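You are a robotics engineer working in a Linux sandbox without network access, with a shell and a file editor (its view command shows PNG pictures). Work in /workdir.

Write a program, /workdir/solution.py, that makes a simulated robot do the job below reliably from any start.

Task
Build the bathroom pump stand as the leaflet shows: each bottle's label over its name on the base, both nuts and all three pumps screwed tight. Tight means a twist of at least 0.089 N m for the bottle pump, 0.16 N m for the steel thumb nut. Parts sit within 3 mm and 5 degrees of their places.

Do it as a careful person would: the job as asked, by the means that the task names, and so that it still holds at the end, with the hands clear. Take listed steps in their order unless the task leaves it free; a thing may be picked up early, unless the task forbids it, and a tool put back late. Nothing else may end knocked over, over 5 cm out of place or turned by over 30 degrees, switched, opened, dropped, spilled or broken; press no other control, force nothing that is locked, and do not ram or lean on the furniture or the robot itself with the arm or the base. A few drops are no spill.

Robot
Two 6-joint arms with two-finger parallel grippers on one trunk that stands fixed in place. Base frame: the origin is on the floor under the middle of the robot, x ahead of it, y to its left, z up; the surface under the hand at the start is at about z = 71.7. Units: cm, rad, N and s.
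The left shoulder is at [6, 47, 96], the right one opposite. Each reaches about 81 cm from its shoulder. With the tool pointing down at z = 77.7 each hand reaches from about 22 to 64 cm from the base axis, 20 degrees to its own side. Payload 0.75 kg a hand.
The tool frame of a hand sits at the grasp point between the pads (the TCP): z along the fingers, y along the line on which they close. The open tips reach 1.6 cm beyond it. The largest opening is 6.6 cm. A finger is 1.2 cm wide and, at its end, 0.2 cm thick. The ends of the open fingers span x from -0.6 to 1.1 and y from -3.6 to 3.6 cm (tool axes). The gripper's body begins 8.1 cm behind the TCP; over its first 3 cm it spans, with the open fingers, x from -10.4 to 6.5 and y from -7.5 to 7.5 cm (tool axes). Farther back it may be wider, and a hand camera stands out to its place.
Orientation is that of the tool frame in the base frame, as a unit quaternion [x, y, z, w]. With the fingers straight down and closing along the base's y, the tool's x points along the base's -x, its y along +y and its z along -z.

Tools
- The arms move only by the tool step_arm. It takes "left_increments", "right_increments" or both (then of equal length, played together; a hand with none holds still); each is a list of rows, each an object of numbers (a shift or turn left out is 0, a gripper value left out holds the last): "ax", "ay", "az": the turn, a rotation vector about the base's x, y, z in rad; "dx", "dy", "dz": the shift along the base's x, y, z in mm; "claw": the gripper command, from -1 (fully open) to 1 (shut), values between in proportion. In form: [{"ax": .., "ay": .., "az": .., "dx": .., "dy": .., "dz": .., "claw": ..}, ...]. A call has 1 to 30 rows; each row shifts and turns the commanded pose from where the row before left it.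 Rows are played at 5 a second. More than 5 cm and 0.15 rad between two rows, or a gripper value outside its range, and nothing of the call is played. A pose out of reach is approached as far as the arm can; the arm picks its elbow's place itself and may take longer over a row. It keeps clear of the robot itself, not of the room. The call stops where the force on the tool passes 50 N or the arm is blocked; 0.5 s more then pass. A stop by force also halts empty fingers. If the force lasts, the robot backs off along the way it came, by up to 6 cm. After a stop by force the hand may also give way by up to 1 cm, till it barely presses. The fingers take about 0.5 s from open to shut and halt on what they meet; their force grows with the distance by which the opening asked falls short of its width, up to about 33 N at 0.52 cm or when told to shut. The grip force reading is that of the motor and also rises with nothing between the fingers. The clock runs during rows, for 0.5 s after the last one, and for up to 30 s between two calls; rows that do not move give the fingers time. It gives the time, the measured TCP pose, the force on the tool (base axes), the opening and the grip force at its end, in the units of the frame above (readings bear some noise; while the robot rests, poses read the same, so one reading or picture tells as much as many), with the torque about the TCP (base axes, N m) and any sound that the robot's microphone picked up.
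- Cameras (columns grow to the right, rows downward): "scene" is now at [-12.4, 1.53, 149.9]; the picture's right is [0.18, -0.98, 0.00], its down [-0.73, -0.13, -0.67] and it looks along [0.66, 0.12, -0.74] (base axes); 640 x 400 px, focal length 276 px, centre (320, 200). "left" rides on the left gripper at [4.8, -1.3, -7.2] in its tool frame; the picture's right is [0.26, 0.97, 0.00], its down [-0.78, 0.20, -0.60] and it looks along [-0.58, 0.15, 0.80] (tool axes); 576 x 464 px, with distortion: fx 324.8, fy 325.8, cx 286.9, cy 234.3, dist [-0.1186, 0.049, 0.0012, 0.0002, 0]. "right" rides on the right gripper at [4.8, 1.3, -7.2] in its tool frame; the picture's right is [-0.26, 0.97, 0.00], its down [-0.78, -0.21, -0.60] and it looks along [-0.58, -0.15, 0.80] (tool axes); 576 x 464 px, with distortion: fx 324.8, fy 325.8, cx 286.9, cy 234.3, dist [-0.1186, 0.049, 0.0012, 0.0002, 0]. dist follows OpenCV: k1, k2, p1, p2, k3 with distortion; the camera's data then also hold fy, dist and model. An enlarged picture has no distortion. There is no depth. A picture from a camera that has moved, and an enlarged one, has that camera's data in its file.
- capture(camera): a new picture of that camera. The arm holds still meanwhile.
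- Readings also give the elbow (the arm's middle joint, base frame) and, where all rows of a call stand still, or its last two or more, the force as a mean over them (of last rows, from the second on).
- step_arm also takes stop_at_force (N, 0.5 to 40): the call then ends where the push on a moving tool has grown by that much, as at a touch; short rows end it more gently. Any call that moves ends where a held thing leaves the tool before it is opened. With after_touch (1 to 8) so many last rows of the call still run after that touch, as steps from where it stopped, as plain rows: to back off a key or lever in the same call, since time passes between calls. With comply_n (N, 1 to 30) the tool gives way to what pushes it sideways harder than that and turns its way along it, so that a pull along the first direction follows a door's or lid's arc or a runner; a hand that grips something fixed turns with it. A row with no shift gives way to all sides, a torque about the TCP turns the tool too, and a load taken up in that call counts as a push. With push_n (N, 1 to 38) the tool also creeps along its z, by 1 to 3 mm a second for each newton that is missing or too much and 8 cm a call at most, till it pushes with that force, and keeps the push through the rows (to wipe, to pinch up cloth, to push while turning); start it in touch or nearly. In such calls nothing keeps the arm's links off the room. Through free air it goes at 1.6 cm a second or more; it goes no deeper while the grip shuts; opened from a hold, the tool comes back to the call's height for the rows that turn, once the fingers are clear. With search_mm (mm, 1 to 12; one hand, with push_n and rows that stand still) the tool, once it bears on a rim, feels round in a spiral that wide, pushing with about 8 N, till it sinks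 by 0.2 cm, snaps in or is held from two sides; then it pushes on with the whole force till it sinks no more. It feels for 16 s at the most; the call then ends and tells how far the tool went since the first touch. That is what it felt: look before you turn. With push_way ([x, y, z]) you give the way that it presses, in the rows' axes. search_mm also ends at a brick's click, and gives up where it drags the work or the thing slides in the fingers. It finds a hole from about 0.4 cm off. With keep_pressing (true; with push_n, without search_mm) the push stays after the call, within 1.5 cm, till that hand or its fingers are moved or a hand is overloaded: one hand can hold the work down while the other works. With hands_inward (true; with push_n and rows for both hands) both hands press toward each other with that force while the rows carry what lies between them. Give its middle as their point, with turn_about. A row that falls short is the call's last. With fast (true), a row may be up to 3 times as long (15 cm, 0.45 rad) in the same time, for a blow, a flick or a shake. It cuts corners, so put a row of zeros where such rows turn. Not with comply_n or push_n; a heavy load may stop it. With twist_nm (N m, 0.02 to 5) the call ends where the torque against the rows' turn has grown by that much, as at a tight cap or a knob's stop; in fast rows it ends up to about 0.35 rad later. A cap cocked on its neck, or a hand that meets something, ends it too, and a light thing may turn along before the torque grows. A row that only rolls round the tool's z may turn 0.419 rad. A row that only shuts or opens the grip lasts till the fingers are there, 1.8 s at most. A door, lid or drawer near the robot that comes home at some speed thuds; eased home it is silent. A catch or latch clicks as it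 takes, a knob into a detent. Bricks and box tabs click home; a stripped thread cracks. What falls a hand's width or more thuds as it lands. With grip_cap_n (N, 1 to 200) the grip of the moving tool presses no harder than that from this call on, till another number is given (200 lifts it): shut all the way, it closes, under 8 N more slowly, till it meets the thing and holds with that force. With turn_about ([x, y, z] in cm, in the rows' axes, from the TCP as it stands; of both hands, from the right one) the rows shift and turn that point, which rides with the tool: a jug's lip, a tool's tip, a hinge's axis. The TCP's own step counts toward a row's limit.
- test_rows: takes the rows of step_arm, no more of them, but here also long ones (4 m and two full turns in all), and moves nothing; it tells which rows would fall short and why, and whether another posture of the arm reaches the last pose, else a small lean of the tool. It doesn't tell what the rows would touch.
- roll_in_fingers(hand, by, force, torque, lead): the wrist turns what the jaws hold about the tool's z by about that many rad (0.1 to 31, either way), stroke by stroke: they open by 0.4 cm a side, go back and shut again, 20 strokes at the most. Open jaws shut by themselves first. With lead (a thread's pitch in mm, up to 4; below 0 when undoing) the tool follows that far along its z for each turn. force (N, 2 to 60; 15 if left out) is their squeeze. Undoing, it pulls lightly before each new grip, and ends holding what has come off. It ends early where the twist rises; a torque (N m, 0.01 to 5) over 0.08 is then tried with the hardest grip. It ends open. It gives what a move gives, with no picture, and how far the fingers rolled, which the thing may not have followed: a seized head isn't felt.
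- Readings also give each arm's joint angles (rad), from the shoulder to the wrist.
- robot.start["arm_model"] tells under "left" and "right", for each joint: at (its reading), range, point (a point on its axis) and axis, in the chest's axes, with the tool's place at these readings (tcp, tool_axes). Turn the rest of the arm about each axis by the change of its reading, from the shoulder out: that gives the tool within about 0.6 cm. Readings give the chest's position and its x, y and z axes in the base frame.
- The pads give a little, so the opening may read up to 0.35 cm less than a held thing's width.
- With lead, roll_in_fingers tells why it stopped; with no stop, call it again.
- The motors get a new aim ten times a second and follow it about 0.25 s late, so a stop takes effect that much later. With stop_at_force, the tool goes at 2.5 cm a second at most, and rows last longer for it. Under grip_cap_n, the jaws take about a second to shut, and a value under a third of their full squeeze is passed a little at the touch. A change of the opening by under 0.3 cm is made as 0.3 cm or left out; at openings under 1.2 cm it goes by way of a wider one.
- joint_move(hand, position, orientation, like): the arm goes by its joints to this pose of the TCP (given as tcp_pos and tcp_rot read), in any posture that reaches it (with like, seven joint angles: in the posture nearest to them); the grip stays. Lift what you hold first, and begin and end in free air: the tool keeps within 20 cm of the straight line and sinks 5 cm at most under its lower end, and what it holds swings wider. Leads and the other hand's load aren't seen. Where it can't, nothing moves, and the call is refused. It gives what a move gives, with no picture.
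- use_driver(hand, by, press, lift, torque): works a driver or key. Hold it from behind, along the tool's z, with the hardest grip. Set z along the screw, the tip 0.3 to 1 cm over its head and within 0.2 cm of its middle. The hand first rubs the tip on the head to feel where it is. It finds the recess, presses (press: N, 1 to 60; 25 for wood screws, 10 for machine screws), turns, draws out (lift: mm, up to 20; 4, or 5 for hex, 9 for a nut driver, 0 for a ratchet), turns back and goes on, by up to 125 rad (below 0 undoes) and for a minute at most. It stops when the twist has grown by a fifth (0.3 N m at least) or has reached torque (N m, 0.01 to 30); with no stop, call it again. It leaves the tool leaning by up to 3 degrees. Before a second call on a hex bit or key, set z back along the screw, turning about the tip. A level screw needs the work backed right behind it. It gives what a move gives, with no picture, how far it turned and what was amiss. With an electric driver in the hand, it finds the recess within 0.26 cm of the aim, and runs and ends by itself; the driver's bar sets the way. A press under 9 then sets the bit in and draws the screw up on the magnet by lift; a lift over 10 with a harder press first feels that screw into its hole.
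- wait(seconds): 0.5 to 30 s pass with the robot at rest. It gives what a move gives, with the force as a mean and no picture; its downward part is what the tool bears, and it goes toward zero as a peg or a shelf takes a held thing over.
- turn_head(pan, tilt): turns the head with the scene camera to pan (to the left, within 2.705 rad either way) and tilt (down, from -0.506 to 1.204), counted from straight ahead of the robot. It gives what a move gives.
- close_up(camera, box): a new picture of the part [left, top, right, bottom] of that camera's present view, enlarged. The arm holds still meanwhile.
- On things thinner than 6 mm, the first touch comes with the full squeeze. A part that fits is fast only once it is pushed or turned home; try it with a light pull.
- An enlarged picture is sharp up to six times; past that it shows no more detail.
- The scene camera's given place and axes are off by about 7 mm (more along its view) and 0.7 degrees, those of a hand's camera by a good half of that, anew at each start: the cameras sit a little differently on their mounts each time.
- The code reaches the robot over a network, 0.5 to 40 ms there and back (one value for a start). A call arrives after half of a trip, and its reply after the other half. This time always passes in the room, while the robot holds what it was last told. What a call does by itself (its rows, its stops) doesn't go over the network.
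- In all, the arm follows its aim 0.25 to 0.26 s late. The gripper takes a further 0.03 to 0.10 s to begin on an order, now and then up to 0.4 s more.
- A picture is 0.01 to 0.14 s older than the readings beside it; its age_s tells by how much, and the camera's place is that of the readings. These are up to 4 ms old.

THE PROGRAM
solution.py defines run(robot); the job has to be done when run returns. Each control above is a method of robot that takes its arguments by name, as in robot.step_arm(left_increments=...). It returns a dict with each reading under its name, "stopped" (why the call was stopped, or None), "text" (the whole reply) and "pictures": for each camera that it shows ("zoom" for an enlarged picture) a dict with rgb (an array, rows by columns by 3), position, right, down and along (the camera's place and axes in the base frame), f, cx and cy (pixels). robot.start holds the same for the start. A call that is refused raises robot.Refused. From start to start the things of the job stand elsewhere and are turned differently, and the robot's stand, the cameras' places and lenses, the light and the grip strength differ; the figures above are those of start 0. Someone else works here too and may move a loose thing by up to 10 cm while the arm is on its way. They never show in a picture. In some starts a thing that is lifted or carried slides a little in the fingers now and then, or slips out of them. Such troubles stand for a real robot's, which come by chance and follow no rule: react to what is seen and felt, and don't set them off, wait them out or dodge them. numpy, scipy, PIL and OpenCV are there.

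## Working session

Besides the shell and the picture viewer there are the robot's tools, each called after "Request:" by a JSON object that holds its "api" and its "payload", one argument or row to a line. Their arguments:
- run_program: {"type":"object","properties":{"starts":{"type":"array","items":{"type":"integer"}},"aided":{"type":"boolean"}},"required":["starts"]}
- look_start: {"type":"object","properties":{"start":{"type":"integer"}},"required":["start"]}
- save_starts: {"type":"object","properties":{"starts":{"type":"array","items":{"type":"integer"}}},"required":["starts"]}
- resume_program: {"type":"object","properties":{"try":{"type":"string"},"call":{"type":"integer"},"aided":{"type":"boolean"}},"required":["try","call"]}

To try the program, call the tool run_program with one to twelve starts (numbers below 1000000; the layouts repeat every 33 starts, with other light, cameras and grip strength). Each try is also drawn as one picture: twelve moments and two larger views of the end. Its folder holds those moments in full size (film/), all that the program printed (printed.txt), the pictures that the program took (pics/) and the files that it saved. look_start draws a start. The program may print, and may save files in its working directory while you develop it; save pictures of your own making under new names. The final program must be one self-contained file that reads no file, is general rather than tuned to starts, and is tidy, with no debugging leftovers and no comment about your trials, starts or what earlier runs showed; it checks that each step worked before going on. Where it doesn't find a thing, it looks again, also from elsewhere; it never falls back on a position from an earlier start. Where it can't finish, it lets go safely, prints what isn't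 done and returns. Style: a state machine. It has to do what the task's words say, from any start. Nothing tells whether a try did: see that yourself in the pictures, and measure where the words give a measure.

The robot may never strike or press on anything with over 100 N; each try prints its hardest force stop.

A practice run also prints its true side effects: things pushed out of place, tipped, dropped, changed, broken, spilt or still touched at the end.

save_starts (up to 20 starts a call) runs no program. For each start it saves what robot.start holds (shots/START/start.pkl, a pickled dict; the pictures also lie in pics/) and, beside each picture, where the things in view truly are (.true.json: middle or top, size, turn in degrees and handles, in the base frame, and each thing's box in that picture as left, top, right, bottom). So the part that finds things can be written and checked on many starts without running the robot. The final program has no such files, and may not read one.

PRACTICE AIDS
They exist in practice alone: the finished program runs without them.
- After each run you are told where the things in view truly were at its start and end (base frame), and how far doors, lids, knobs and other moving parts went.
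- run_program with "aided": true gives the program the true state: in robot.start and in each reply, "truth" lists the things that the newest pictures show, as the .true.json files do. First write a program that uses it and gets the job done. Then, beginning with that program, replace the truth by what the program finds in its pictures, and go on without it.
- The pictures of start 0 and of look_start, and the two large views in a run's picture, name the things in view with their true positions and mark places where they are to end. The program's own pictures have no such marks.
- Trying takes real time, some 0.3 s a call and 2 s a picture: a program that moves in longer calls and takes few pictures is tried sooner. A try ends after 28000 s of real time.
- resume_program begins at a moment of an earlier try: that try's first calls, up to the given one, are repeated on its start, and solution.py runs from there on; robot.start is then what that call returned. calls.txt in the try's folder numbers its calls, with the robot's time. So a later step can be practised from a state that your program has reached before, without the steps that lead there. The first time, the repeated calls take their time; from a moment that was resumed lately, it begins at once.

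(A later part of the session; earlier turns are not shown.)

```bash
cd /workdir && cat src/h_*.py
```

```text
class Driver:
    """Moves the arms along planned ways, one at a time while the other is parked."""

    PADS, LEEWAY = shift(PAD_X / 2, 0, 1), np.array([0.04, 0.04, 0.11, 0.025, 0.025, 0.025])

    def __init__(self, rig, planner):
        self.rig, self.planner = rig, planner

    @staticmethod
    def pass_through(arm, tool, offsets):
        """Goes straight from one shift of this tool pose to the next."""
        corners, path = [arm.tool] + [pose(offset) @ tool for offset in offsets], []
        for a, b in zip(corners, corners[1:]):
            path += path[-1:] + arm.line(a, b, np.clip(norm(b[:3, 3] - a[:3, 3]) / 4, 0.6, 1.8))
        arm.follow(path)

    def get_clear(self, arm):
        obstacles = self.planner.world.solids(arm.load and arm.load.thing)
        if self.planner.room(arm, arm.q, arm.opening, obstacles, load=arm.load) < 0.6 * FREE:
            self.pass_through(arm, arm.tool, self.planner.escape(arm) or [3 * unit(UP - arm.tool[:3, 2])])

    def park(self, arm):
        if np.abs(arm.q - PARK).max() > 0.2:
            self._travel(arm, PARK)

    def travel(self, arm, q):
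        for other in self.rig.arms:
            if other is not arm:
                self.park(other)
        self._travel(arm, q)

    def _travel(self, arm, q):
        self.get_clear(arm)
        postures = q is not None and (self.planner.travel(arm, q) or self.planner.travel(arm, q, 1.8))
        if not postures:
            raise Mishap("the arm finds no free way")
        arm.glide(postures)

    def reach(self, arm, tool, way):
        """Leads the open hand in along its way, to this tool pose."""
        near = unit(way[0]) * min(2.5, norm(way[0]))
        if norm(way[0]) > 3.5:
            self.pass_through(arm, tool, [near])
        arm.steer(self.PADS, pose(near) @ tool @ self.PADS, self.LEEWAY * (1, 1, 2, 1, 1, 1), 0.18, 3)
        arm.follow(arm.line(arm.tool, pose(0.04 * near) @ tool, 0.8), free=False)
        if norm(arm.tool[:3, 3] - tool[:3, 3]) > 0.85:
            raise Mishap("the fingers have met something")
        arm.take_stock()
        arm.steer(self.PADS, tool @ self.PADS, self.LEEWAY, 0.1, 4)


# ---------------------------------------------------------------------------------------------
# Looking for things and at them
# ---------------------------------------------------------------------------------------------

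def warmth(colours):
    """How much more red than blue these colours are."""
    colours = np.asarray(colours)
    return np.median((colours[:, 0] - colours[:, 2]) / (colours[:, 0] + colours[:, 2] + 10))


def lettering(view, face, others):
    """How strongly a bottle's face shows lines of print, or None if the view doesn't show it well."""
    x, z = np.meshgrid(np.linspace(-1.55, 1.55, 40), np.linspace(8.0, 3.6, 56))
    points = put(face, np.stack([x, np.full_like(x, -BOTTLE_HALF), z], -1))
    if unit(points[28, 20] - view.eye) @ face[:3, 1] < 0.3 or not view.shows(points[::5, ::13].reshape(-1, 3), others).all():
        return None
    light = cv2.blur(np.log(view.sample(view.project(points)).sum(2) + 30), (7, 1))
    return np.sqrt(np.mean(cv2.morphologyEx(light, cv2.MORPH_BLACKHAT, np.ones((11, 1))) ** 2))


def spout_turn(where, views, others):
    """The pump's pose turned about its axis to where the views show the spout."""
    def evidence(guess):
        total = 0
        for view in views:
            _, pixels, normal, tone = view.outline(SPOUT, guess, others)
            core = put(guess, spaced((0, -1.5, SPOUT_Z), (0, -2.7, SPOUT_Z), 0.3))
            total += 3 * np.sum(np.subtract(view.look_up(core, others, view.dark), 0.8))
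            if len(pixels):
                reach = int(0.13 * view.f / norm(view.eye - guess[:3, 3])) + 1
                total += np.sum(view.find_edges(pixels, normal, tone - 1, reach)[1] - 0.25)
        return total

    return max((where @ turn for turn in turned(EYE, 2 * PI, 0.09)), key=evidence)


class Eyes:
    """Takes pictures, and keeps the world up to date with what they show."""

    def __init__(self, rig, world, driver):
        self.rig, self.world, self.driver, self.planner = rig, world, driver, driver.planner
        self.lenses = rig.robot.start["pictures"]
        self.scene_reading, self.scene_error = camera_pose(self.lenses["scene"]), EYE
        self.overview, self.refuted = None, []

    def turn_head(self, tilt):
        self.rig.call("turn_head", pan=0.0, tilt=tilt)
        self.scene_reading = camera_pose(self.rig.call("capture", camera="scene")["pictures"]["scene"])

    def _enlarge(self, name, middle, share):
        size = np.array(self.lenses[name]["rgb"].shape[1::-1])
        low = np.clip(middle - share * size / 2, 0, (1 - share) * size)
        box = np.r_[low, np.minimum(low + share * size, size)].tolist()
        return self.rig.call("close_up", camera=name, box=box)["pictures"]["zoom"]

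    def _picture(self, name, camera, points, margin):
        """A picture that shows these points as large as is of use."""
        whole = View(self.lenses[name], camera)
        pixels, scale = np.clip(whole.project(points), 0, whole.size), whole.f / norm(points.mean(0) - whole.eye)
        share = ((np.ptp(pixels, axis=0) + 2 * margin * scale) / whole.size).max()
        return self._enlarge(name, (pixels.min(0) + pixels.max(0)) / 2, min(1.0, max(share, scale / 45, 1 / 6)))

    def _arms(self):
        """The arms' solids, which hide things from the scene camera."""
        return [solid for arm in self.rig.arms for solid in
                arm.parts(arm.q, arm.opening) + [FOREARM_SOLID.at(arm.frames(arm.q)[0] @ turn_y(0.2))]]

    def hand(self, arm, points, margin=2.5):
        camera = arm.camera(arm.q)
        return View(self._picture(arm.side, camera, points, margin), camera, arm.parts(arm.q, arm.opening)[:1])

    def scene(self, points, margin=2.5):
        camera = self.scene_reading @ self.scene_error
        return View(self._picture("scene", camera, points, margin), camera, self._arms())

    def survey(self):
        """One fine picture of the whole table, put together from enlarged parts."""
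        whole = View(self.lenses["scene"], self.scene_reading @ self.scene_error)
        pixels = whole.project(box_corners((*ZONE[0], self.world.table), (*ZONE[1], self.world.table + 14)))
        low, high = np.clip([pixels.min(0), pixels.max(0)], 0, whole.size)
        share = whole.f / 900
        tile = share * whole.size
        columns, rows = (spaced([a + t / 2], [b - t / 2], 0.85 * t)[:, 0] for a, b, t in zip(low, high, tile))
        parts = [self._enlarge("scene", np.array([x, y]), share) for y in rows for x in columns]
        self.overview = View(stitch(parts), whole.camera, self._arms())
        return self.overview

    def look_at(self, points, distance, others, wish, arms=None, margin=2.5, room=3.0):
        """Brings a hand's camera to where it sees these points; gives its view, or None."""
        for arm in arms or sorted(self.rig.arms, key=lambda a: norm(a.shoulder - points.mean(0))):
            q = self.planner.viewpoint(arm, points, distance, others, wish, room)
            if q is not None:
                self.driver.travel(arm, q)
                return self.hand(arm, points, margin)
        return None

    def _search(self, thing, rests, views, zone, count=8):
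        """Fits the thing wherever the views suggest it; gives the credible poses, the best first."""
        kind, world = thing.kind, self.world
        shape, members = world.stand() if thing is world.base else (kind.sketch, [thing])
        others = world.solids(*members, *(world.mounted if thing is world.base else []))
        rivals = [t.solid for t in world.things if t.solid and t not in members and t.slot is None
                  and {t.kind.name, kind.name} != {"nut", "pump"}]
        found = []
        for score, where in candidates(shape, rests, [Chart(v, zone, world.table, others) for v in views], count):
            fit = Fit(shape, where, views, kind.spread(where), 0.5, others)
            shown = fit.count / sum(len(shape.outline(fit.pose, view.camera)[0]) for view in views)
            solid = shape.solid.at(fit.pose)
            if (fit.quality > kind.quality + 0.2 * max(0, 0.7 - shown) and shown > 0.3
                    and all(solid.gap(rival, 0) > -0.6 for rival in rivals)):
                found.append((score + fit.quality, fit.pose))
        return [where for _, where in sorted(found, key=lambda pair: -pair[0])]

    def _adopt(self, thing, where):
        """Takes a newly found pose; what looks alike from both sides keeps about its last heading."""
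        if thing.last_pose is not None and thing.kind.name in ("base", "holder"):
            where = max((where, where @ turn_z(PI)), key=lambda m: np.sum(m[:3, :3] * thing.last_pose[:3, :3]))
        thing.set_pose(where)
        for part in self.world.mounted:
            self.world.mount(part, part.slot)
        if thing is self.world.plate and abs(where[2, 3] - self.world.table - REST_HEIGHT) < 0.7:
            self.world.rest = REST.solid.at(where @ shift(z=-REST_HEIGHT))

    def find(self, view, things, zone=ZONE):
        """Searches a view for those of these things that are lost."""
        for rare in (False, True):
            failed, lost = set(), [t for t in things if t.pose is None]
            while any(t.kind not in failed for t in lost):
                thing = next(t for t in lost if t.kind not in failed)
                rests = thing.kind.rare if rare else thing.kind.usual
                found = [where for where in (self._search(thing, rests, [view], zone) if rests else [])
                         if not any(kind is thing.kind and norm(difference(where, old)) < 1.5 for kind, old in self.refuted)]
                lost.remove(thing)
                if found:
                    self._adopt(thing, found[0])
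                    failed.clear()
                else:
                    failed.add(thing.kind)
                    lost.append(thing)

    def review(self):
        """Looks over the table: drops what is no longer there, finds what is lost, notes where it is bare."""
        world, view = self.world, self.survey()
        for thing in [t for t in [world.base, world.holder, world.leaflet] + world.loose if t.solid]:
            shape, members = world.stand() if thing is world.base else (thing.kind.sketch, [thing])
            fit = Fit(shape, thing.pose, [view], (0.4, 0.4, 0.1, 0.02, 0.02, 0.03), 0.7, world.solids(*members))
            if fit.count > 0.5 * len(shape.outline(thing.pose, view.camera)[0]):
                if fit.quality < 0.6 * thing.kind.quality or norm(difference(fit.pose, thing.pose)) > 1.0:
                    thing.lose()
        self.find(view, world.things)
        points = world.grid + UP * world.table
        shown = view.shows(points, world.solids())
        world.unseen = np.where(view.shows(points + UP, world.solids()), 0.1, 1.0)
        if world.base.solid:
            tints = view.look_up(points[shown]) + 1
            tints /= tints.sum(1, keepdims=True)
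            near = norm(points[shown] - world.base.pose[:3, 3], axis=1).argsort()[:250]
            world.bare[shown] |= norm(tints - np.median(tints[near], 0), axis=1) < 0.025

    def explore(self, thing):
        """Looks with a hand's camera where a lost thing is most likely to be hidden."""
        world = self.world
        points, solids = world.grid + UP * (world.table + 1), world.solids()
        anchor = next((t.last_pose[:3, 3] for t in (thing, world.holder, world.base) if t.last_pose is not None),
                      points.mean(0))
        outside = np.min([solid.distance(points) for solid in solids], 0) > 0.3
        weight = world.unseen * outside * np.exp(-norm(points - anchor, axis=1) / 14)
        heaps = cv2.GaussianBlur(weight.reshape(world.grid_shape), (0, 0), 2.5).ravel()
        middle = points[(heaps * weight ** 0.2).argmax()]
        wanted = norm(points - middle, axis=1) < 9
        wanted &= weight > 0.3 * weight[wanted].max()
        world.unseen[wanted] *= 0.4
        view = self.look_at(points[wanted], 33, solids, lambda toward, _: 2 * (1 - toward[..., 2]), margin=12)
        if view:
            world.unseen[view.shows(points, solids, 40) & (norm(points - middle, axis=1) < 14)] *= 0.1
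            self.find(view, world.things, (middle[:2] - 20, middle[:2] + 20))

    def _locate(self, thing, views):
        """Finds the exact pose of a thing that is near where it was thought; tells whether it is there."""
        kind, others = thing.kind, self.world.solids(thing)
        spread = LOOSE if self.world.on_stand(thing.pose) else kind.spread(thing.pose)
        fits = [Fit(kind.sketch, thing.pose, views, spread, 0.8, others)]
        if fits[0].quality < kind.quality + 0.12:
            zone = thing.pose[:2, 3] - 6, thing.pose[:2, 3] + 6
            found = self._search(thing, kind.usual + kind.rare, views[:2], zone, 4)
            found.sort(key=lambda where: norm(where[:3, 3] - thing.pose[:3, 3]) // 2.5)
            fits += [Fit(kind.sketch, where, views, kind.spread(where), 0.3, others) for where in found[:1]]
        fit = max(fits, key=lambda f: f.quality)
        if fit.quality < 0.85 * kind.quality:
            return False
        if kind.name == "pump":
            fit = Fit(PUMP, spout_turn(fit.pose, views, others), views, LOOSE, 0.2, others)
        self._adopt(thing, fit.pose)
        return True

    def _read_label(self, bottle, views):
        """Turns the bottle's pose to its label; gives the faces that are still in question."""
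        faces, others = [bottle.pose @ turn for turn in turned(EYE, 2 * PI, PI / 2)], self.world.solids(bottle)
        band = np.vstack([put(face, [(x, -BOTTLE_HALF, z) for x in (-1.2, 0, 1.2) for z in (9.3, 10.2)]) for face in faces])
        colours = [colour for view in views for colour in view.look_up(band, self.world.solids())]
        bottle.warmth = warmth(colours) if colours else bottle.warmth
        readings = [[mark for mark in (lettering(view, face, others) for view in views) if mark is not None] for face in faces]
        marks = np.array([np.mean(reading) if reading else np.nan for reading in readings])
        open_faces = [face for face, mark in zip(faces, marks) if not mark < 0.025]
        if np.nan_to_num(marks).max() > 0.045 or not np.isnan(marks).any():
            open_faces = [faces[np.nanargmax(marks)]]
        bottle.set_pose(open_faces[0])
        bottle.front_known = len(open_faces) == 1
        return [] if bottle.front_known else open_faces

    def examine(self, thing):
        """Looks at a thing closely from two or more sides, and loses it if it isn't there."""
        world, views = self.world, []
        faces = [thing.pose @ turn for turn in turned(EYE, 2 * PI, PI / 2)] if thing in world.bottles else []

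        def wish(toward, _):
            cost = 1.5 * np.abs(toward[..., 2] - 0.85)
            for earlier in views:
                apart = norm(toward - unit(earlier.eye - thing.solid.points.mean(0)), axis=-1)
                cost = cost + 7 * np.clip(1 - apart / 0.7, 0, 1)
            return cost - sum(1.5 * (toward @ face[:3, 1] < -0.4) for face in faces)

        while len(views) < (5 if faces else 2):
            points = thing.solid.points[::len(thing.solid.points) // 40]
            view = self.look_at(points, thing.kind.distance, world.solids(thing), wish)
            views += [view] if view else []
            if (len(views) > 1 or not view) and not self._locate(thing, views or [self.scene(points)]):
                self.refuted.append((thing.kind, thing.pose))
                thing.lose()
                return
            if len(views) > 1 and thing in world.bottles:
                faces = self._read_label(thing, views)
            if not view:
                break
        thing.examined = True
        if world.holder.solid and thing is not world.holder:
            self.adjust(world.holder, views, (0.4, 0.4, 0.2, 0.003, 0.003, 0.02), 60)

    def adjust(self, thing, views, spread, least=15):
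        """Corrects a thing's pose a little; tells False if it should show in these views and doesn't."""
        shape, members = self.world.stand() if thing is self.world.base else (thing.kind.shape, [thing])
        fit = Fit(shape, thing.pose, views, spread, 0.5, self.world.solids(*members))
        if fit.count >= least and fit.quality > 0.75 * thing.kind.quality:
            self._adopt(thing, fit.pose)
            return True
        return fit.count < least

    def see_stand(self, arm, where):
        """Corrects the stand's pose by what the hand's camera shows of it near a pose."""
        view = self.hand(arm, box_corners(where[:3, 3] - (5, 5, 1), where[:3, 3] + (5, 5, 2)), 0)
        if not self.adjust(self.world.base, [view], (0.15, 0.15, 0.04, 0.001, 0.001, 0.006), 30):
            raise Mishap("the stand isn't where it was")

    def see_load(self, arm):
        """Finds how the thing in the hand sits in the fingers."""
        (thing, grasp, _), tool = arm.load, arm.tool
        if arm.opening < 0.6 * grasp.width - 0.15:
            raise Mishap(f"the {thing.name} has left the fingers")
        self.world.move(thing, tool @ inv(grasp.tool))
        shape, others, axes = thing.kind.shape, self.world.solids(thing), tool[:3, :3]
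        about_pads = Shape.joined([(shape, inv(grasp.tool @ Driver.PADS))])
        pads, view = tool @ Driver.PADS, self.hand(arm, thing.solid.points, 1.0)
        best = None
        for slip, tilt in ((0, 0), (0.7, 0), (0, 0.15), (0, -0.15), (0.5, 0.3), (0.5, -0.3), (0, 0.5), (0, -0.5)):
            fit = Fit(about_pads, shift(z=-slip) @ pads @ turn_y(tilt), [view], (0.3, 0.1, 0.3, 0.04, 0.08, 0.04),
                      0.6, others, axes=axes)
            best = fit if best is None or fit.quality > best.quality + 0.08 else best
            if best.quality > thing.kind.quality:
                break
        if best.quality < 0.6 * thing.kind.quality:
            raise Mishap(f"the {thing.name} sits oddly in the fingers")
        pads = best.pose
        if thing in self.world.pumps:
            fit = Fit(about_pads, pads, [self.scene(thing.solid.points)], (0.4, 0.4, 0.4, 0.015, 0.08, 0.015), 0.8,
                      others, axes=axes)
            if fit.quality > 0.5 and fit.count > 35:
                pads = pose(pads[:3, 3], fit.pose[:3, :3])
        self.world.move(thing, pads @ inv(grasp.tool @ Driver.PADS))
        arm.load = arm.load._replace(grasp=grasp._replace(tool=inv(thing.pose) @ tool))

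    def calibrate(self):
        """Finds the errors of arms and cameras from sights of the base; tells whether they agree."""
        world, free = self.world, (3, 3, 3, 0.15, 0.15, 0.15)
        for arm in self.rig.arms:
            arm.set_errors(np.zeros(len(ERROR_SPREAD)))
        calibration, views = Calibration(self.rig.arms, levelled(world.base.pose)), []
        points, others = world.base.solid.points[::25], world.solids(world.base)
        for arm in self.rig.arms:
            postures = []

            def wish(toward, joints):
                apart = [norm((joints - q) * (1.5, 1, 1, 1.2, 1, 0.5), axis=-1) for q in postures]
                return 6 * np.clip(0.68 - toward[..., 2], 0, 1) - 4 * np.min(apart + [0 * joints[..., 0] + 1.3], 0)

            while len(postures) < 12 and sum(sight[0] is arm for sight in calibration.sights) < 8:
                view = self.look_at(points, 36, others, wish, [arm], 5, 6)
                if not view:
                    return False
                postures.append(arm.q)
                zone = calibration.base[:2, 3] - 9, calibration.base[:2, 3] + 9
                rests = turned(pose(axes=calibration.base[:3, :3]) @ turn_z(-0.21), 0.45, 0.03)
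                starts = [calibration.base] + [m for _, m in candidates(BASE, rests, [Chart(view, zone, world.table)], 3)]
                fit = max((Fit(BASE, start, [view], free, 1.3) for start in starts), key=lambda f: f.quality)
                if fit.quality > 0.55:
                    calibration.sights.append(calibration.sight(arm, arm.reading, view, fit))
                    views.append((view, fit.pose))
                    calibration.update()
            self.driver.park(arm)
        fit = Fit(BASE, world.base.pose, [self.scene(points)], free, 0.5, others)
        if (len(views) < 12 or np.median(norm(calibration.misfits(), axis=1)) > 4 or fit.quality < 0.5
                or norm(np.cross(unit(fit.pose[:3, 3] - self.overview.eye), world.base.pose[:3, 3] - fit.pose[:3, 3])) > 0.3):
            return False
        self._correct_scene(fit, calibration.base)
        for thing in world.things:
            thing.lose()
        world.table, world.rest = calibration.base[2, 3], None
        world.base.set_pose(calibration.base @ self._read_base(views))
        return True

    def _correct_scene(self, fit, truth):
        """Corrects the scene camera's pose so that what it saw as this fit lies at its true pose."""
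        camera, slope = self.scene_reading @ self.scene_error, np.eye(6)
        slope[:3, 3:] = np.cross(np.eye(3), fit.pose[:3, 3] - camera[:3, 3]).T
        weight = 0.1 * slope.T @ fit.information
        prior = np.diag(1 / np.square([0.7, 0.7, 0.9, 0.012, 0.012, 0.012]))
        change = np.linalg.solve(weight @ slope + prior, weight @ difference(truth, fit.pose))
        self.scene_error = inv(self.scene_reading) @ nudged(camera, change)

    def _read_base(self, views):
        """Reads the coloured names, which lie in the pockets' back halves; gives the turn to the base's front."""
        def tint(x, y):
            strip = spaced((x - 1.7, y, POCKET_FLOOR + 0.05), (x + 1.7, y, POCKET_FLOOR + 0.05), 0.3)
            return warmth([colour for view, where in views
                           for colour in view.look_up(put(where, strip), [BASE.solid.at(where)])] or [np.ones(3)])

        places = np.array([-POCKET_PITCH, 0, POCKET_PITCH])
        tints = {side: [tint(side * x, side * 1.5) for x in places] for side in (1, -1)}
        side = max(tints, key=lambda key: np.ptp(tints[key]))
        self.world.pockets = list(places[np.argsort(tints[side])])
        return turn_z(0 if side == 1 else PI)
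```

```bash
cd /workdir && cat src/i_*.py
```

```text
# ---------------------------------------------------------------------------------------------
# The job, as a state machine
# ---------------------------------------------------------------------------------------------

State = enum.Enum("State", "START CALIBRATE REVIEW CHOOSE EXPLORE EXAMINE GRASP CARRY SEAT SET_DOWN RELEASE "
                           "GRIP TURN RECOVER INSPECT GIVE_UP FINISH END")

# A narrow place on a part's way into the stand: the z of the part's end that has to enter it, and
# the heights over the slot at which the part is aimed, to which it is led, and below which it is in.
Gate = collections.namedtuple("Gate", "end above into within")
GATES = {"bottle": [Gate(0, 2.3, 0.5, 1.05)], "plate": [Gate(0, 2.65, 0.8, 1.3)], "nut": [Gate(0, 1.1, -0.3, 0.3)],
         "pump": [Gate(TUBE_END, 10.9, 9.3, 9.85), Gate(TUBE_END, 9.2, 7.6, 8.2), Gate(-2.2, 3.3, 1.7, 2.3)]}
LEEWAYS = {"bottle": np.array([0.02, 0.02, 0.2, 0.03, 0.03, 0.012]), "plate": np.array([0.02, 0.02, 0.2, 0.02, 0.02, 0.004]),
           "nut": np.array([0.02, 0.02, 0.15, 0.03, 0.03, 0.3]), "pump": np.array([0.04, 0.04, 0.2, 0.015, 0.015, 0.3]),
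           "holder": np.array([0.1, 0.1, 0.15, 0.012, 0.012, 0.03])}

# A thread: the z of its seat, its pitch, the turn that it takes at least, and the twist to be
# reached; the height, width and force of the grip, and the step of the last turns.
Thread = collections.namedtuple("Thread", "seat pitch run twist height width force step")
THREADS = {"nut": Thread(NUT_SEAT, 0.1, 28.0, 0.25, 2.05, 2 * NUT_RADIUS, 24, 0.25),
           "pump": Thread(PUMP_SEAT, 0.4, 10.0, 0.18, 2.35, 2 * COLLAR_RADIUS, 14, 0.2)}
SPOUT_LEAD = 0.05


class Job:
    """Each state is a method that does one step, checks it, and gives the next state."""

    def __init__(self, robot):
        self.rig = Rig(robot)
        self.world = World(self.rig.arms[0].shoulder[2])
        self.planner = Planner(self.rig.arms, self.world)
        self.driver = Driver(self.rig, self.planner)
        self.eyes = Eyes(self.rig, self.world, self.driver)
        self.thing = self.pick = self.place = self.aside = None
        self.span, self.free_torques = (0, 0), []
        self.tries = collections.Counter()
        self.calibrated = self.given_up = False

    def run(self):
        state = State.START
        while state is not State.END:
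            self.tries[state] += 1
            try:
                state = getattr(self, state.name.lower())()
            except (Mishap, self.rig.robot.Refused) as trouble:
                print(f"{state.name.lower()}: {trouble}")
                state = State.RECOVER

    def start(self):
        """Takes the arms out of the scene camera's sight."""
        for arm in self.rig.arms:
            self.driver.park(arm)
        self.eyes.turn_head(0.95 if self.tries[State.START] % 2 else 1.05)
        return State.CALIBRATE if self.tries[State.START] < 5 else State.GIVE_UP

    def calibrate(self):
        world = self.world
        large = [world.leaflet, world.holder, world.base, world.plate] + world.bottles
        for thing in large:
            thing.lose()
        self.eyes.find(self.eyes.survey(), large)
        for _ in range(4):
            if world.base.pose is None:
                self.eyes.explore(world.base)
        self.calibrated = world.base.pose is not None and self.eyes.calibrate()
        return State.REVIEW if self.calibrated else State.START

    def review(self):
        self.eyes.review()
        return State.CHOOSE

    def choose(self):
        """Picks what to do next, keeping to the leaflet's order."""
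        world = self.world
        step = next(([t for t in step if not t.done] for step in world.steps if not all(t.done for t in step)), [])
        if self.given_up or not step:
            step = [world.holder] if world.holder_away else []
        if not step:
            return State.FINISH if self.given_up else State.INSPECT
        lost = [t for t in [world.base] + step + [world.holder] + world.parts if t.pose is None]
        if lost and self.tries[State.EXPLORE] < 8 or world.base in lost:
            return self._seek(lost[0])
        if self.tries[State.CHOOSE] > 250:
            return State.GIVE_UP
        self.thing = next((t for t in step if t.slot is not None), None)
        if self.thing:
            return State.GRIP
        if step[0] in world.bottles:
            state = self._sort_bottles(step) or self._make_room()
            if state:
                return state
        known = sorted((t for t in step if t.solid), key=lambda t: norm(t.pose[:3, 3] - world.base.pose[:3, 3]))
        for bold, thing in itertools.product((False, True), known):
            state = self._fetch(thing, bold=bold) or (not bold and self._clear_for(known) if thing is known[-1] else None)
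            if state:
                return state
        return self._seek(lost[0]) if len(known) < len(step) else State.GIVE_UP

    def _seek(self, thing):
        self.thing = thing
        return State.EXPLORE if self.tries[State.EXPLORE] < 45 else State.GIVE_UP

    def _sort_bottles(self, bottles):
        """Tells the loose bottles apart by their colours, once each has been examined."""
        for bottle in bottles:
            if not bottle.examined:
                self.thing = bottle
                return State.EXAMINE if bottle.solid else self._seek(bottle)
        for bottle, found in zip(bottles, sorted((dict(vars(b)) for b in bottles), key=lambda b: b["warmth"])):
            vars(bottle).update(found, name=bottle.name)
        return None

    def _make_room(self):
        """Takes away the small parts that the growing stand would put out of reach."""
        world = self.world
        for thing in world.nuts + world.pumps:
            if thing.solid and thing.solid.gap(world.base.solid, 14) < 14 and not self._stays_in_reach(thing, thing.pose):
                state = self._fetch(thing, functools.partial(self._stays_in_reach, thing)) or self._clear_for([thing])
                if state:
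                    return state
        return None

    def _stays_in_reach(self, thing, where):
        others = [t for t in self.world.loose + [self.world.holder] if t is not thing]
        with self.world.supposing([(thing, where)], others, finished=thing in self.world.nuts + self.world.pumps):
            return self.planner.can_take(thing)

    def _fetch(self, thing, aside=None, bold=False):
        """Plans to bring a thing to its slot, or to a place that aside accepts; gives the state to go on with."""
        if thing.moves > 7:
            return None
        for other in [thing] + self.world.loose:
            if not other.examined and thing.solid.gap(other.solid, 2) < 2:
                self.thing = other
                return State.EXAMINE
        if not thing.front_known:
            aside = aside or (lambda where: where[2, 2] > 0.9)
        route = self.planner.route(thing, aside=aside, bold=bold)
        if route:
            self.thing, self.aside, (self.pick, self.place) = thing, aside, route
        return route and State.GRASP

    def _clear_for(self, things, depth=2):
        """Plans to move something that keeps the hands from one of these things."""
        def frees(thing, blocker, others, where):
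            with self.world.supposing([(blocker, where)], others):
                free = self.planner.can_take(thing)
            return free and self._stays_in_reach(blocker, where)

        stuck = []
        for thing in things:
            blockers = self.planner.blockers(thing)
            for blocker in blockers:
                others = [t for t in blockers if t is not blocker]
                state = self._fetch(blocker, functools.partial(frees, thing, blocker, others))
                if state:
                    return state
            stuck += [t for t in blockers if t not in stuck + things]
        return self._clear_for(stuck, depth - 1) if stuck and depth else None

    def explore(self):
        """Seeks a lost thing: by turns with the arms out of the scene camera's sight, and with a hand."""
        if self.tries[State.EXPLORE] % 9 == 0:
            self.eyes.refuted.clear()
            return State.RECOVER
        self.eyes.explore(self.thing)
        return State.CHOOSE

    def examine(self):
        thing, world = self.thing, self.world
        self.eyes.examine(thing)
        if thing.pose is None:
            raise Mishap(f"the {thing.kind.name} isn't where it was thought")
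        slot = world.slot_at(thing, thing.pose) if thing in world.parts else None
        if slot is not None:
            world.mount(thing, slot)
        return State.CHOOSE

    def grasp(self):
        thing, (arm, grasp, _, _, opening, empty_way, loaded_way, _) = self.thing, self.pick
        self.driver.get_clear(arm)
        arm.set_opening(opening)
        self.driver.travel(arm, arm.solve(pose(empty_way[-1]) @ thing.pose @ grasp.tool))
        if not self.eyes.adjust(thing, [self.eyes.hand(arm, thing.solid.points)], (0.25, 0.25, 0.06, 0.015, 0.015, 0.03)):
            thing.doubt()
            raise Mishap(f"the {thing.name} isn't where it was")
        if thing is self.world.holder and self.world.holder_home is None:
            self.world.holder_home = thing.pose
        thing.moves += 1
        for other in [t for t in self.world.loose if t.solid.gap(thing.solid, 1.5) < 1.5]:
            other.examined = False
        self.driver.reach(arm, thing.pose @ grasp.tool, empty_way)
        held = grasp._replace(tool=inv(thing.pose) @ arm.tool)
        arm.set_opening(0, grip_cap_n=200)
        if not -0.45 < arm.opening - grasp.width < 0.25 or arm.opening < 0.08:
            arm.set_opening(opening)
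            raise Mishap(f"the fingers didn't close on the {thing.name}")
        arm.load = Load(thing, held, self.world.body(thing))
        self.driver.pass_through(arm, arm.tool, loaded_way)
        return State.CARRY

    def _replan(self, arm):
        """Looks at the load, and plans its place anew if it sits otherwise than planned; tells if it did."""
        self.eyes.see_load(arm)
        if self.place and norm(difference(arm.load.grasp.tool, self.place.grasp.tool) * (1, 1, 1, 5, 5, 5)) < 0.6:
            return False
        route = (self.planner.route(self.thing, arm, self.aside, bold=True)
                 or self.planner.route(self.thing, arm, lambda where: True, bold=True))
        if not route:
            raise Mishap(f"there is no place for the {self.thing.name}")
        self.place = route[1]
        return True

    def carry(self):
        arm = self.pick.arm
        self._replan(arm)
        where, way = self.place.where, self.place.loaded_way
        for grasp in (arm.load.grasp, self.place.grasp):
            q = arm.solve(pose(way[-1]) @ where @ grasp.tool)
            if q is not None:
                break
        self.driver.travel(arm, q)
        if self._replan(arm):
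            return State.CARRY
        return State.SET_DOWN if self.place.slot is None or self.thing is self.world.holder else State.SEAT

    def set_down(self):
        arm, where, leeway = self.place.arm, self.place.where, LEEWAYS["holder"]
        held = inv(arm.load.grasp.tool)
        self.driver.pass_through(arm, where @ inv(held), self.place.loaded_way[:1])
        arm.steer(held, shift(z=0.5) @ where, leeway, 0.4, 3)
        if arm.press(held, shift(z=-0.1) @ where, leeway)[2, 3] > where[2, 3] + 0.6:
            raise Mishap(f"the {self.thing.name} doesn't reach the table")
        return State.RELEASE

    def seat(self):
        """Leads the part through the narrow places on its way into the stand."""
        arm, name = self.place.arm, self.thing.kind.name
        self.eyes.see_stand(arm, self.place.where)
        self.driver.pass_through(arm, self._slot() @ arm.load.grasp.tool, self.place.loaded_way[:1])
        for gate in GATES[name]:
            if not any(self._enter(gate, attempt) for attempt in range(6)):
                raise Mishap(f"the {self.thing.name} doesn't go in")
        if self._lower(0, -0.3) > 0.45 and self._feel_in() > 0.45:
            raise Mishap(f"the {self.thing.name} doesn't go home")
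        return State.RELEASE

    def _slot(self):
        return self.world.base.pose @ self.place.slot

    def _height(self):
        """How high the part in the hand is over its slot."""
        arm = self.place.arm
        return (arm.tool @ inv(arm.load.grasp.tool))[2, 3] - self._slot()[2, 3]

    def _lower(self, end, height):
        arm, leeway = self.place.arm, LEEWAYS[self.thing.kind.name]
        arm.press(inv(arm.load.grasp.tool) @ shift(z=end), self._slot() @ shift(z=end + height), leeway)
        return self._height()

    def _feel_in(self):
        """Lets the hand feel round for the opening under a light push."""
        arm = self.place.arm
        self.rig.call("step_arm", **{arm.side + "_increments": [{"dx": 0.0}] * 2}, push_n=5, search_mm=3,
                      push_way=[0, 0, -1])
        arm.forget_command()
        return self._height()

    def _enter(self, gate, attempt):
        """One try to bring the part through a gate; every third try feels round for it."""
        arm, leeway = self.place.arm, LEEWAYS[self.thing.kind.name]
        if attempt or gate is GATES[self.thing.kind.name][0]:
            self.eyes.see_load(arm)
            self.eyes.see_stand(arm, self._slot())
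        arm.steer(inv(arm.load.grasp.tool) @ shift(z=gate.end), self._slot() @ shift(z=gate.end + gate.above),
                  leeway, 3 * leeway[0], 8)
        if self._lower(gate.end, gate.into) < gate.within or (attempt % 3 == 2 and self._feel_in() < gate.within):
            return True
        self._lower(gate.end, gate.above + 0.3)
        arm.take_stock()
        return False

    def release(self):
        """Lets go, draws back, and sees whether the thing stays where it was put."""
        thing, world, arm = self.thing, self.world, self.place.arm
        mounts = self.place.slot is not None and thing is not world.holder
        world.move(thing, self._slot() if mounts else self.place.where)
        if mounts and thing in world.pumps:
            thing.set_pose(pose(thing.pose[:3, 3], levelled(arm.tool @ inv(arm.load.grasp.tool))[:3, :3]))
        for other in [thing] + (world.riders() if thing is world.holder else []):
            other.doubt()
        arm.load = None
        arm.set_opening(self.place.opening)
        self.driver.pass_through(arm, arm.tool, self.place.empty_way)
        if not mounts:
            return State.EXAMINE
        self.eyes.see_stand(arm, thing.pose)
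        fit = Fit(thing.kind.shape, thing.pose, [self.eyes.hand(arm, thing.solid.points, 1.5)],
                  (0.15, 0.15, 0.3, 0.03, 0.03, 0.08), 0.4, world.solids(thing))
        slot = world.slot_at(thing, fit.pose)
        if slot is None or fit.quality < 0.75 * thing.kind.quality:
            return State.EXAMINE
        world.mount(thing, slot)
        return State.REVIEW if thing.done else State.GRIP

    def grip(self):
        """Brings the open fingers down round a nut or a pump's collar."""
        thing, thread, is_pump = self.thing, THREADS[self.thing.kind.name], self.thing in self.world.pumps
        closings = [-PI / 2, PI / 2] if is_pump else np.arange(24) * PI / 12
        found = self.planner.stroke(thing, thread.height, closings, thread.width, 1.7 if is_pump else 0)
        self.tries[thing] += 1
        if not found or self.tries[thing] > 30:
            return State.GIVE_UP
        self.place, *self.span = found
        arm, grasp, way = self.place.arm, self.place.grasp, self.place.empty_way
        self.driver.get_clear(arm)
        if abs(arm.opening - self.place.opening) > 0.3:
            arm.set_opening(self.place.opening)
        self.driver.travel(arm, arm.solve(pose(way[-1]) @ thing.pose @ grasp.tool))
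        self.eyes.see_stand(arm, thing.pose)
        view, others = self.eyes.hand(arm, put(thing.pose, box_corners((-3, -3, 0), (3, 3, 4)))), self.world.solids(thing)
        fit = Fit(thing.kind.shape, spout_turn(thing.pose, [view], others) if is_pump else thing.pose, [view],
                  (0.08, 0.08, 0.05, 0.005, 0.005, 0.1), 0.3, others)
        turn = heading((inv(thing.pose) @ fit.pose)[:3, 0]) if is_pump else 0
        if fit.quality < 0.6 * thing.kind.quality:
            thing.doubt()
            raise Mishap(f"the {thing.name} isn't on its thread")
        self.world.mount(thing, thing.slot @ turn_z(turn))
        if abs(turn) > 0.2:
            return State.GRIP
        self.place = self.place._replace(where=pose(fit.pose[:3, 3], self.place.where[:3, :3]))
        self.driver.reach(arm, self.place.where @ grasp.tool, way)
        return State.TURN

    def turn(self):
        """One stroke: grips, turns clockwise as far as the wrist goes or till it is tight, and lets go."""
        thing, thread, arm = self.thing, THREADS[self.thing.kind.name], self.place.arm
        held, leeway, (back, forth) = inv(self.place.grasp.tool), LEEWAYS["nut"], self.span
        harder = thing.twisted > 1.8 * thread.run
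        arm.set_opening(0, grip_cap_n=200 if harder else thread.force)
        if abs(arm.opening - thread.width) > 0.35:
            thing.doubt()
            raise Mishap(f"the fingers didn't close on the {thing.name}")
        start, begun = arm.tool @ held, thing.twisted
        if not thing.twisted:
            self.free_torques = []
        if thing in self.world.pumps and not thing.twisted:
            wanted = (heading(thing.slot[:3, 0]) - SPOUT_LEAD + back + 0.04) % (2 * PI) - back - 0.04
            if abs(wanted) > 0.04:
                angle = np.clip(wanted, -back, forth)
                arm.press(held, shift(z=1.6) @ start, leeway)
                arm.twist(held, angle)
                self.world.mount(thing, thing.slot @ turn_z(-angle))
                start, forth = start @ turn_z(-angle), forth - angle
        arm.press(held, shift(z=-0.25 if thing.twisted < thread.run / 2 else -0.05) @ start, leeway)
        while forth > 0.05 and not thing.tight:
            angle = min(forth, max(thread.step, min(1.2, thread.run - thing.twisted)))
            torque = arm.twist(held, angle)
            if len(self.free_torques) > 3:
                rise = torque - np.median(self.free_torques[:20])
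                thing.tight = rise > thread.twist
            self.free_torques.append(torque)
            forth, thing.twisted = forth - angle, thing.twisted + angle
        angle = thing.twisted - begun
        sunk = thing.slot[2, 3] - thread.seat
        sunk = sunk if thing.tight else min(sunk, thread.pitch * angle / (2 * PI))
        self.world.mount(thing, shift(z=-sunk) @ thing.slot @ turn_z(-angle))
        arm.set_opening(self.place.opening)
        if thing in self.world.nuts and not thing.tight and thing.twisted < 2.6 * thread.run:
            arm.twist(held, -angle)
            arm.take_stock()
            self.place = self.place._replace(where=shift(z=-sunk) @ self.place.where)
            arm.steer(held, self.place.where, leeway * (1, 1, 0.8, 1, 1, 0.1), 0.08, 4)
            return State.TURN
        self.driver.pass_through(arm, arm.tool, self.planner.escape(arm) or [5 * UP])
        if thing.twisted > 2.6 * thread.run and not thing.tight:
            return State.GIVE_UP
        return State.REVIEW if thing.tight else State.GRIP

    def recover(self):
        """After a mishap: puts down or lets go what is held, and takes the arms out of the way."""
        if self.tries[State.RECOVER] > 40:
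            return State.FINISH
        for arm in self.rig.arms:
            if arm.load and arm.opening > 0.6 * arm.load.grasp.width - 0.15:
                self.tries[self.thing, self.thing.moves] += 1
                if self.tries[self.thing, self.thing.moves] < 4:
                    self.driver.park(arm)
                    self.world.move(self.thing, arm.tool @ inv(arm.load.grasp.tool))
                    self.eyes.review()
                    if self.tries[self.thing, self.thing.moves] > 1:
                        self.aside = self.aside or (lambda where: True)
                    self.place = None
                    return State.CARRY
            if arm.load:
                arm.load = None
                self.thing.lose()
            if arm.opening < 3.2:
                arm.set_opening(arm.opening + 1.2)
            self.driver.park(arm)
        return State.REVIEW if self.calibrated else State.START

    def inspect(self):
        """With the hands clear, sees whether every part is in its place."""
        for arm in self.rig.arms:
            self.driver.park(arm)
        return State.FINISH

    def give_up(self):
        if self.given_up or not self.calibrated:
            return State.FINISH
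        self.given_up = True
        return State.CHOOSE

    def finish(self):
        for arm in self.rig.arms:
            with contextlib.suppress(Mishap, self.rig.robot.Refused):
                self.driver.park(arm)
        undone = [f"the {t.name} isn't {'in place' if t.slot is None else 'tight'}" for t in self.world.parts if not t.done]
        undone += ["the holder isn't back in its place"] * self.world.holder_away
        print("Not done: " + "; ".join(undone) if undone else "The pump stand is built.")
        return State.END


def run(robot):
    Job(robot).run()
```

```bash
cd /workdir && cat dev/lib.py dev/rec.py dev/tw.py dev/p_1.py dev/sv.py tools/build.py tools/lay.py dev/mos.py tools/bak.sh; ls runs/027_start0 runs/007_start1 runs/006_start0 shots/0
```

```text
import glob,pickle,sys,os,time,json
for _f in sorted(glob.glob('/workdir/src/*.py')): exec(compile(open(_f).read(),_f,'exec'))
np.set_printoptions(precision=3,suppress=True,linewidth=220)
def draw(v,shape,M,im=None,s=1,col=(255,0,255),others=()):
    if im is None: im=cv2.resize(v.rgb[...,::-1].astype(np.uint8),None,fx=s,fy=s,interpolation=cv2.INTER_CUBIC)
    P,u,n,t=v.outline(shape,M,others)
    for a,b in zip(u,n):
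        t=np.array([b[1],-b[0]])*1.5
        cv2.line(im,tuple(np.round(((a-t+.5)*s-.5)*16).astype(int)),tuple(np.round(((a+t+.5)*s-.5)*16).astype(int)),col,1,cv2.LINE_AA,4)
    return im
def dots(v,P,im=None,s=1,col=(255,0,255)):
    if im is None: im=cv2.resize(v.rgb[...,::-1].astype(np.uint8),None,fx=s,fy=s,interpolation=cv2.INTER_CUBIC)
    for a in v.project(P):
        if abs(a).max()<5000: cv2.circle(im,tuple(np.round(((a+.5)*s-.5)*16).astype(int)),12,col,-1,cv2.LINE_AA,4)
    return im
def tile(ims,cols):
    h=max(i.shape[0] for i in ims);w=max(i.shape[1] for i in ims);rows=(len(ims)+cols-1)//cols
    O=np.zeros((h*rows,w*cols,3),np.uint8)
    for k,i in enumerate(ims): O[k//cols*h:k//cols*h+i.shape[0],k%cols*w:k%cols*w+i.shape[1]]=i
    return O
def gam(im,g=.5): return (255*(im/255.)**g).astype(np.uint8)
def truth_pose(t):
    return pose(t['centre'])@turn_z(rad(t['yaw']))


import pickle as _pk, time as _time, base64 as _b64, zlib as _zl
np.set_printoptions(precision=3,suppress=True,linewidth=200)
class Rec:
    def __init__(s,robot):
        s.r=robot; s.log=[('start',{},robot.start)]; s.last=robot.start; s.Refused=robot.Refused; s.start=robot.start
    def __getattr__(s,name):
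        if name.startswith('_'): raise AttributeError(name)
        def f(**kw):
            r=getattr(s.r,name)(**kw)
            s.log.append((name,kw,r))
            if 'left_tcp_pos' in r: s.last=r
            else: r['reading']={k:v for k,v in s.last.items() if k not in('pictures','text')}
            return r
        return f
    def save(s):
        _pk.dump(s.log,open('log.pkl','wb'))
def unblob(b): return _pk.loads(_zl.decompress(_b64.b64decode(b)))
__name__='x';exec(open('/workdir/dev/sv.py').read())
class FR:
    def __init__(s,st): s.start=st
def truth_world(s):
    V,T,L=survey(s);rig=Rig(FR(L[0][2]));rig.reply=[r for n,kw,r in L if 'left_tcp_pos' in r][-1];W=World(rig.arms[0].shoulder[2]);B=foot(T['base'][0]);W.table=B[2,3];W.base.set_pose(B)
    for t,k in((W.leaflet,'leaf'),(W.plate,'pl')):
        if k in T: t.set_pose(foot(T[k][0]))
    W.rest=REST.solid.at(W.plate.pose@shift(z=-REST_HEIGHT))
    def tilted(t,h): return pose(t['centre'])@turn_z(rad(t['yaw']))@turn_y(rad(t['tilt']))@shift(z=-h/2)
    t=T['hold'][0];W.holder.set_pose(tilted(t,10.7))
    for b,k in zip(W.bottles,('bw','co','sh')): b.set_pose(tilted(T[k][0],13.4))
    for b,t in zip(W.nuts,T['nut']): b.set_pose(foot(t))
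    for b,t in zip(W.pumps,T['pu']): b.set_pose(pump_truth(t))
    v=mosaic(s)[0];P=W.grid+(0,0,W.table);sh=v.shows(P,W.solids());c=v.look_up(P,W.solids());g=c/c.sum(1,keepdims=True)
    mid=norm(P[sh]-B[:3,3],axis=1)<25;W.bare[sh]=norm(g-np.median(g[mid],0),axis=1)<.025
    for t in W.parts:
        if t.solid: W.bare|=t.solid.distance(P+(0,0,.5))<3
    return rig,W,Planner(rig.arms,W),T
def desc(v):
    if v is None: return '-'
    z=(v.where@v.grasp.tool)[:3,2];return f"{v.arm.side[0]} w{v.grasp.width:.1f} t{np.degrees(np.arccos(-z[2])):.0f} o{v.opening-v.grasp.width:.1f} c{v.cost:.1f}"+('' if v.slot is not None else f" @{v.where[0,3]:.0f},{v.where[1,3]:.0f}")
def why(P,W,t):
    G=grasps_of(t.kind.name);hands=list(itertools.product(P.arms,G));c=P._strains([t.pose],G,.8)[0];names={id(x.solid):x.name for x in W.things};names[id(W.deck)]='deck';names[id(W.rest)]='rest';C=collections.Counter();best=(-9,)
    for k in np.flatnonzero(np.isfinite(c)):
        A,g=hands[k];T=t.pose@g.tool;q=A.inverse(T);op=g.width+.8;fl=min(W.table,t.solid.low[2])
        r=min([(p.gap(o,2)-m,n,names[id(o)]) for p,m,n in zip(A.parts(q,op),(0,.6,.8),'fpa') for o in W.solids()]+[(p.low[2]-m-fl,n,'table') for p,m,n in zip(A.parts(q,op),(0,.6,.8),'fpa')])
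        if r[0]<TIGHT: C[r[1]+':'+r[2]]+=1;best=max(best,(round(float(r[0]),2),)+r[1:])
        elif not P.way_out(A,T,op,W.solids(),fl): C['empty']+=1
        elif not P.visit(A,t,g,t.pose): C['loaded']+=1
        else: C['ok']+=1
    return dict(C),best
exec(open('/workdir/dev/tw.py').read())

for s in map(int,sys.argv[1:]):
    rig,W,P,T=truth_world(s);print('start',s,'bare',W.bare.sum())
    for group in W.steps:
        todo=[t for t in group if t.pose is not None];stuck=[]
        while todo:
            c=sorted([t for t in todo if t not in stuck],key=lambda t:norm(t.pose[:3,3]-W.base.pose[:3,3]))
            if not c: print('  STUCK',[(t.name,t.pose[:3,3].round()) for t in todo]);
            if not c:
                for t in todo: t.lose()
                break
            t=c[0];t0=time.time();r=P.route(t);dt=time.time()-t0
            if not r: stuck.append(t);print(f'   no route {t.name} {t.pose[:2,3].round()} {dt:.1f}s',why(P,W,t));continue
            stuck=[];t.moves+=1
            if dt>15 or r[0].cost>3 or r[1].cost>3 or '-v' in os.environ.get('V',''): print(f'   {t.name}: {desc(r[0])} -> {desc(r[1])} {dt:.1f}s')
            if r[1].slot is None and t.moves<4: t.set_pose(r[1].where);continue
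            if r[1].slot is None: print('  LOOP');todo.remove(t);continue
            W.mount(t,r[1].slot);todo.remove(t)
            if t.kind.name in('nut','pump'):
                t0=time.time();k=P.stroke(t,*((1.9,np.arange(24)*PI/12,2.4,0) if t.kind.name=='nut' else(2.4,[PI/2,-PI/2],3.,1.6)))
                lean=k and np.degrees(np.arccos(-k[0].grasp.tool[2,2]))
                if not k or lean>1: print('   stroke',t.name,k and(desc(k[0]),k[1:]),round(time.time()-t0,1))
                if t.kind.name=='pump': W.mount(t,shift(t.slot[0,3],0,PUMP_SEAT))
    print('  moves',[t.moves for t in W.parts])
exec(open('/workdir/dev/lib.py').read())
SHORT={'pump stand base':'base','square shampoo bottle':'sh','square conditioner bottle':'co','square body wash bottle':'bw','collar plate':'pl','bottle pump':'pu','steel thumb nut':'nut','wooden plate rest':'rest','wooden pump holder':'hold','pump stand leaflet':'leaf'}
def survey(s,fix=True):
    run=glob.glob(f'/workdir/runs/00[78]_start{s}')[0];L=pickle.load(open(run+'/log.pkl','rb'));T={}
    for n,kw,r in L:
        for t in r.get('truth',[]):
            k=SHORT.get(t['name']);
            if k and not any(norm(np.array(o['centre'])-t['centre'])<.8 for o in T.setdefault(k,[])): T[k].append(t)
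    V=[View(r['pictures']['zoom'],camera_pose(r['pictures']['zoom'])) for n,kw,r in L if n=='close_up']
    f=f'/workdir/dev/cache/cam{s}.pkl'
    if fix and os.path.exists(f):
        for v in V: v.camera=pickle.load(open(f,'rb'))
    return V,T,L
def foot(t): return pose(t['centre'])@turn_z(rad(t['yaw']))@shift(z=-t['size'][2]/2)
def coarse(V,items,R=16):
    best=np.zeros((2*R+1,2*R+1));d=np.arange(-R,R+1)
    for v in V:
        gx,gy=(cv2.Sobel(cv2.GaussianBlur(v.smooth.sum(2),(0,0),1),cv2.CV_32F,*a)/24 for a in((1,0),(0,1)))
        for sh,M in items:
            P,u,n,t=v.outline(sh,M)
            if not len(P): continue
            U=u[:,None]+np.stack(np.meshgrid(d,d),-1).reshape(-1,2)
            g=abs(v.sample(U,gx)*n[:,:1]+v.sample(U,gy)*n[:,1:]);best+=(g/(g+8)).sum(0).reshape(best.shape)
    j,i=np.unravel_index(best.argmax(),best.shape);return d[i],d[j]
if __name__=='__main__':
    os.makedirs('dev/cache',exist_ok=True)
    for s in range(20):
        V,T,L=survey(s,False);items=[(sh,foot(t)) for k,sh in(('base',BASE),('pl',PLATE),('sh',BOTTLE),('co',BOTTLE),('bw',BOTTLE),('hold',HOLDER),('nut',NUT)) for t in T.get(k,[]) if t['tilt']<3]
        dx,dy=coarse(V,items,26);C0=V[0].camera;C=C0@from_vector([0,0,0,dy/V[0].f,-dx/V[0].f,0])
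        for reach in(12,8,6,4,3,2):
            for v in V: v.camera=C
            Hh=np.diag(1/np.square([.7,.7,.7,.012,.012,.012]));g=Hh@difference(C0,C);q=[]
            for sh,M in items:
                f=Fit(sh,M,V,[1e3]*6,(),);f.pose=M
                for v in V:
                    m=f._measure(sh,v,reach,())
                    if m:
                        sl,off,st=m;r=M[:3,3]-C[:3,3];J=-np.c_[sl[:,:3],sl[:,3:]+np.cross(r,sl[:,:3])];w=.05*st/(1+(off/(.3*reach))**2)**2
                        Hh+=J.T@(J*w[:,None]);g+=J.T@(w*off);q.append((abs(off)<1)&(st>.3))
            C=nudged(C,np.linalg.solve(Hh,g))
        print(s,dx,dy,difference(C,C0),np.concatenate(q).mean().round(2),{k:len(v) for k,v in T.items() if k in('pu','nut','leaf','hold')},foot(T['base'][0])[2,3].round(2));pickle.dump(C,open(f'dev/cache/cam{s}.pkl','wb'))
def mosaic(s,fix=True):
    V,T,L=survey(s,fix);return View(stitch([r['pictures']['zoom'] for n,kw,r in L if n=='close_up']),V[0].camera),T
def pump_truth(t):
    R=turn_z(rad(t['yaw']-90))@turn_y(rad(t['tilt']))@turn_z(PI);return pose(t['centre'])@R@shift(0,.72,2.7)
# usage: build.py [extra files...] [name=pickle ...] [-upto X]
import sys,glob,base64,zlib
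src=sorted(glob.glob('/workdir/src/*.py'));args=sys.argv[1:]
if '-upto' in args:
    i=args.index('-upto');src=[f for f in src if f.split('/')[-1][0]<=args[i+1]];del args[i:i+2]
out=''.join(open(f).read() for f in src)
for a in args:
    if '=' in a:
        n,f=a.split('=');out+=f'\n{n}={base64.b64encode(zlib.compress(open(f,"rb").read()))!r}\n'
    else: out+=open(a).read()
open('/workdir/solution.py','w').write(out);compile(out,'solution.py','exec');print(len(out.splitlines()),'lines')
import json,glob,sys
for s in range(int(sys.argv[1]),int(sys.argv[2])):
    th={}
    for c in ('scene','left','right'):
        for t in json.load(open(f'shots/{s}/pics/000_{c}.true.json'))['things']:
            th[(t['name'],tuple(t['centre']))]=t
    print('start',s)
    ab={'pump stand base':'base','square shampoo bottle':'sh','square conditioner bottle':'co','square body wash bottle':'bw','collar plate':'pl','bottle pump':'pu','steel thumb nut':'nut','wooden pump holder':'hold','wooden plate rest':'rest','pump stand leaflet':'leaf'}
    print('  '+'; '.join(f"{ab.get(t['name'],t['name'])} {t['centre'][0]:.0f},{t['centre'][1]:.0f},{t['centre'][2]} y{t['yaw']:.0f}"+(f" T{t['tilt']}" if t['tilt'] else '') for t in th.values() if t['name']!='wooden plate rest'))
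    if s<3: print('   ',set((ab[t['name']],tuple(t['size'])) for t in th.values()))
__name__='x';exec(open('/workdir/dev/sv.py').read())
ims=[]
for s in map(int,sys.argv[1].split(',')):
    v,T=mosaic(s);im=gam(np.clip(v.rgb[...,::-1],0,255),.8);sc=float(sys.argv[2]);im=cv2.resize(im,None,fx=sc,fy=sc,interpolation=cv2.INTER_AREA);cv2.putText(im,str(s),(5,25),0,.9,(255,0,255),2);ims.append(im)
cv2.imwrite('v/a.png',tile(ims,int(sys.argv[3])));print(ims[0].shape)
mkdir -p /workdir/bak/$1 && cp -r /workdir/src /workdir/solution.py /workdir/bak/$1/
runs/006_start0:
Ms.pkl
cal.pkl
calls.txt
film.png
log.pkl
printed.txt
solution.py

runs/007_start1:
calls.txt
film.png
log.pkl
printed.txt
solution.py

runs/027_start0:
calls.txt
film.png
log.pkl
printed.txt
solution.py

shots/0:
pics
start.pkl
```

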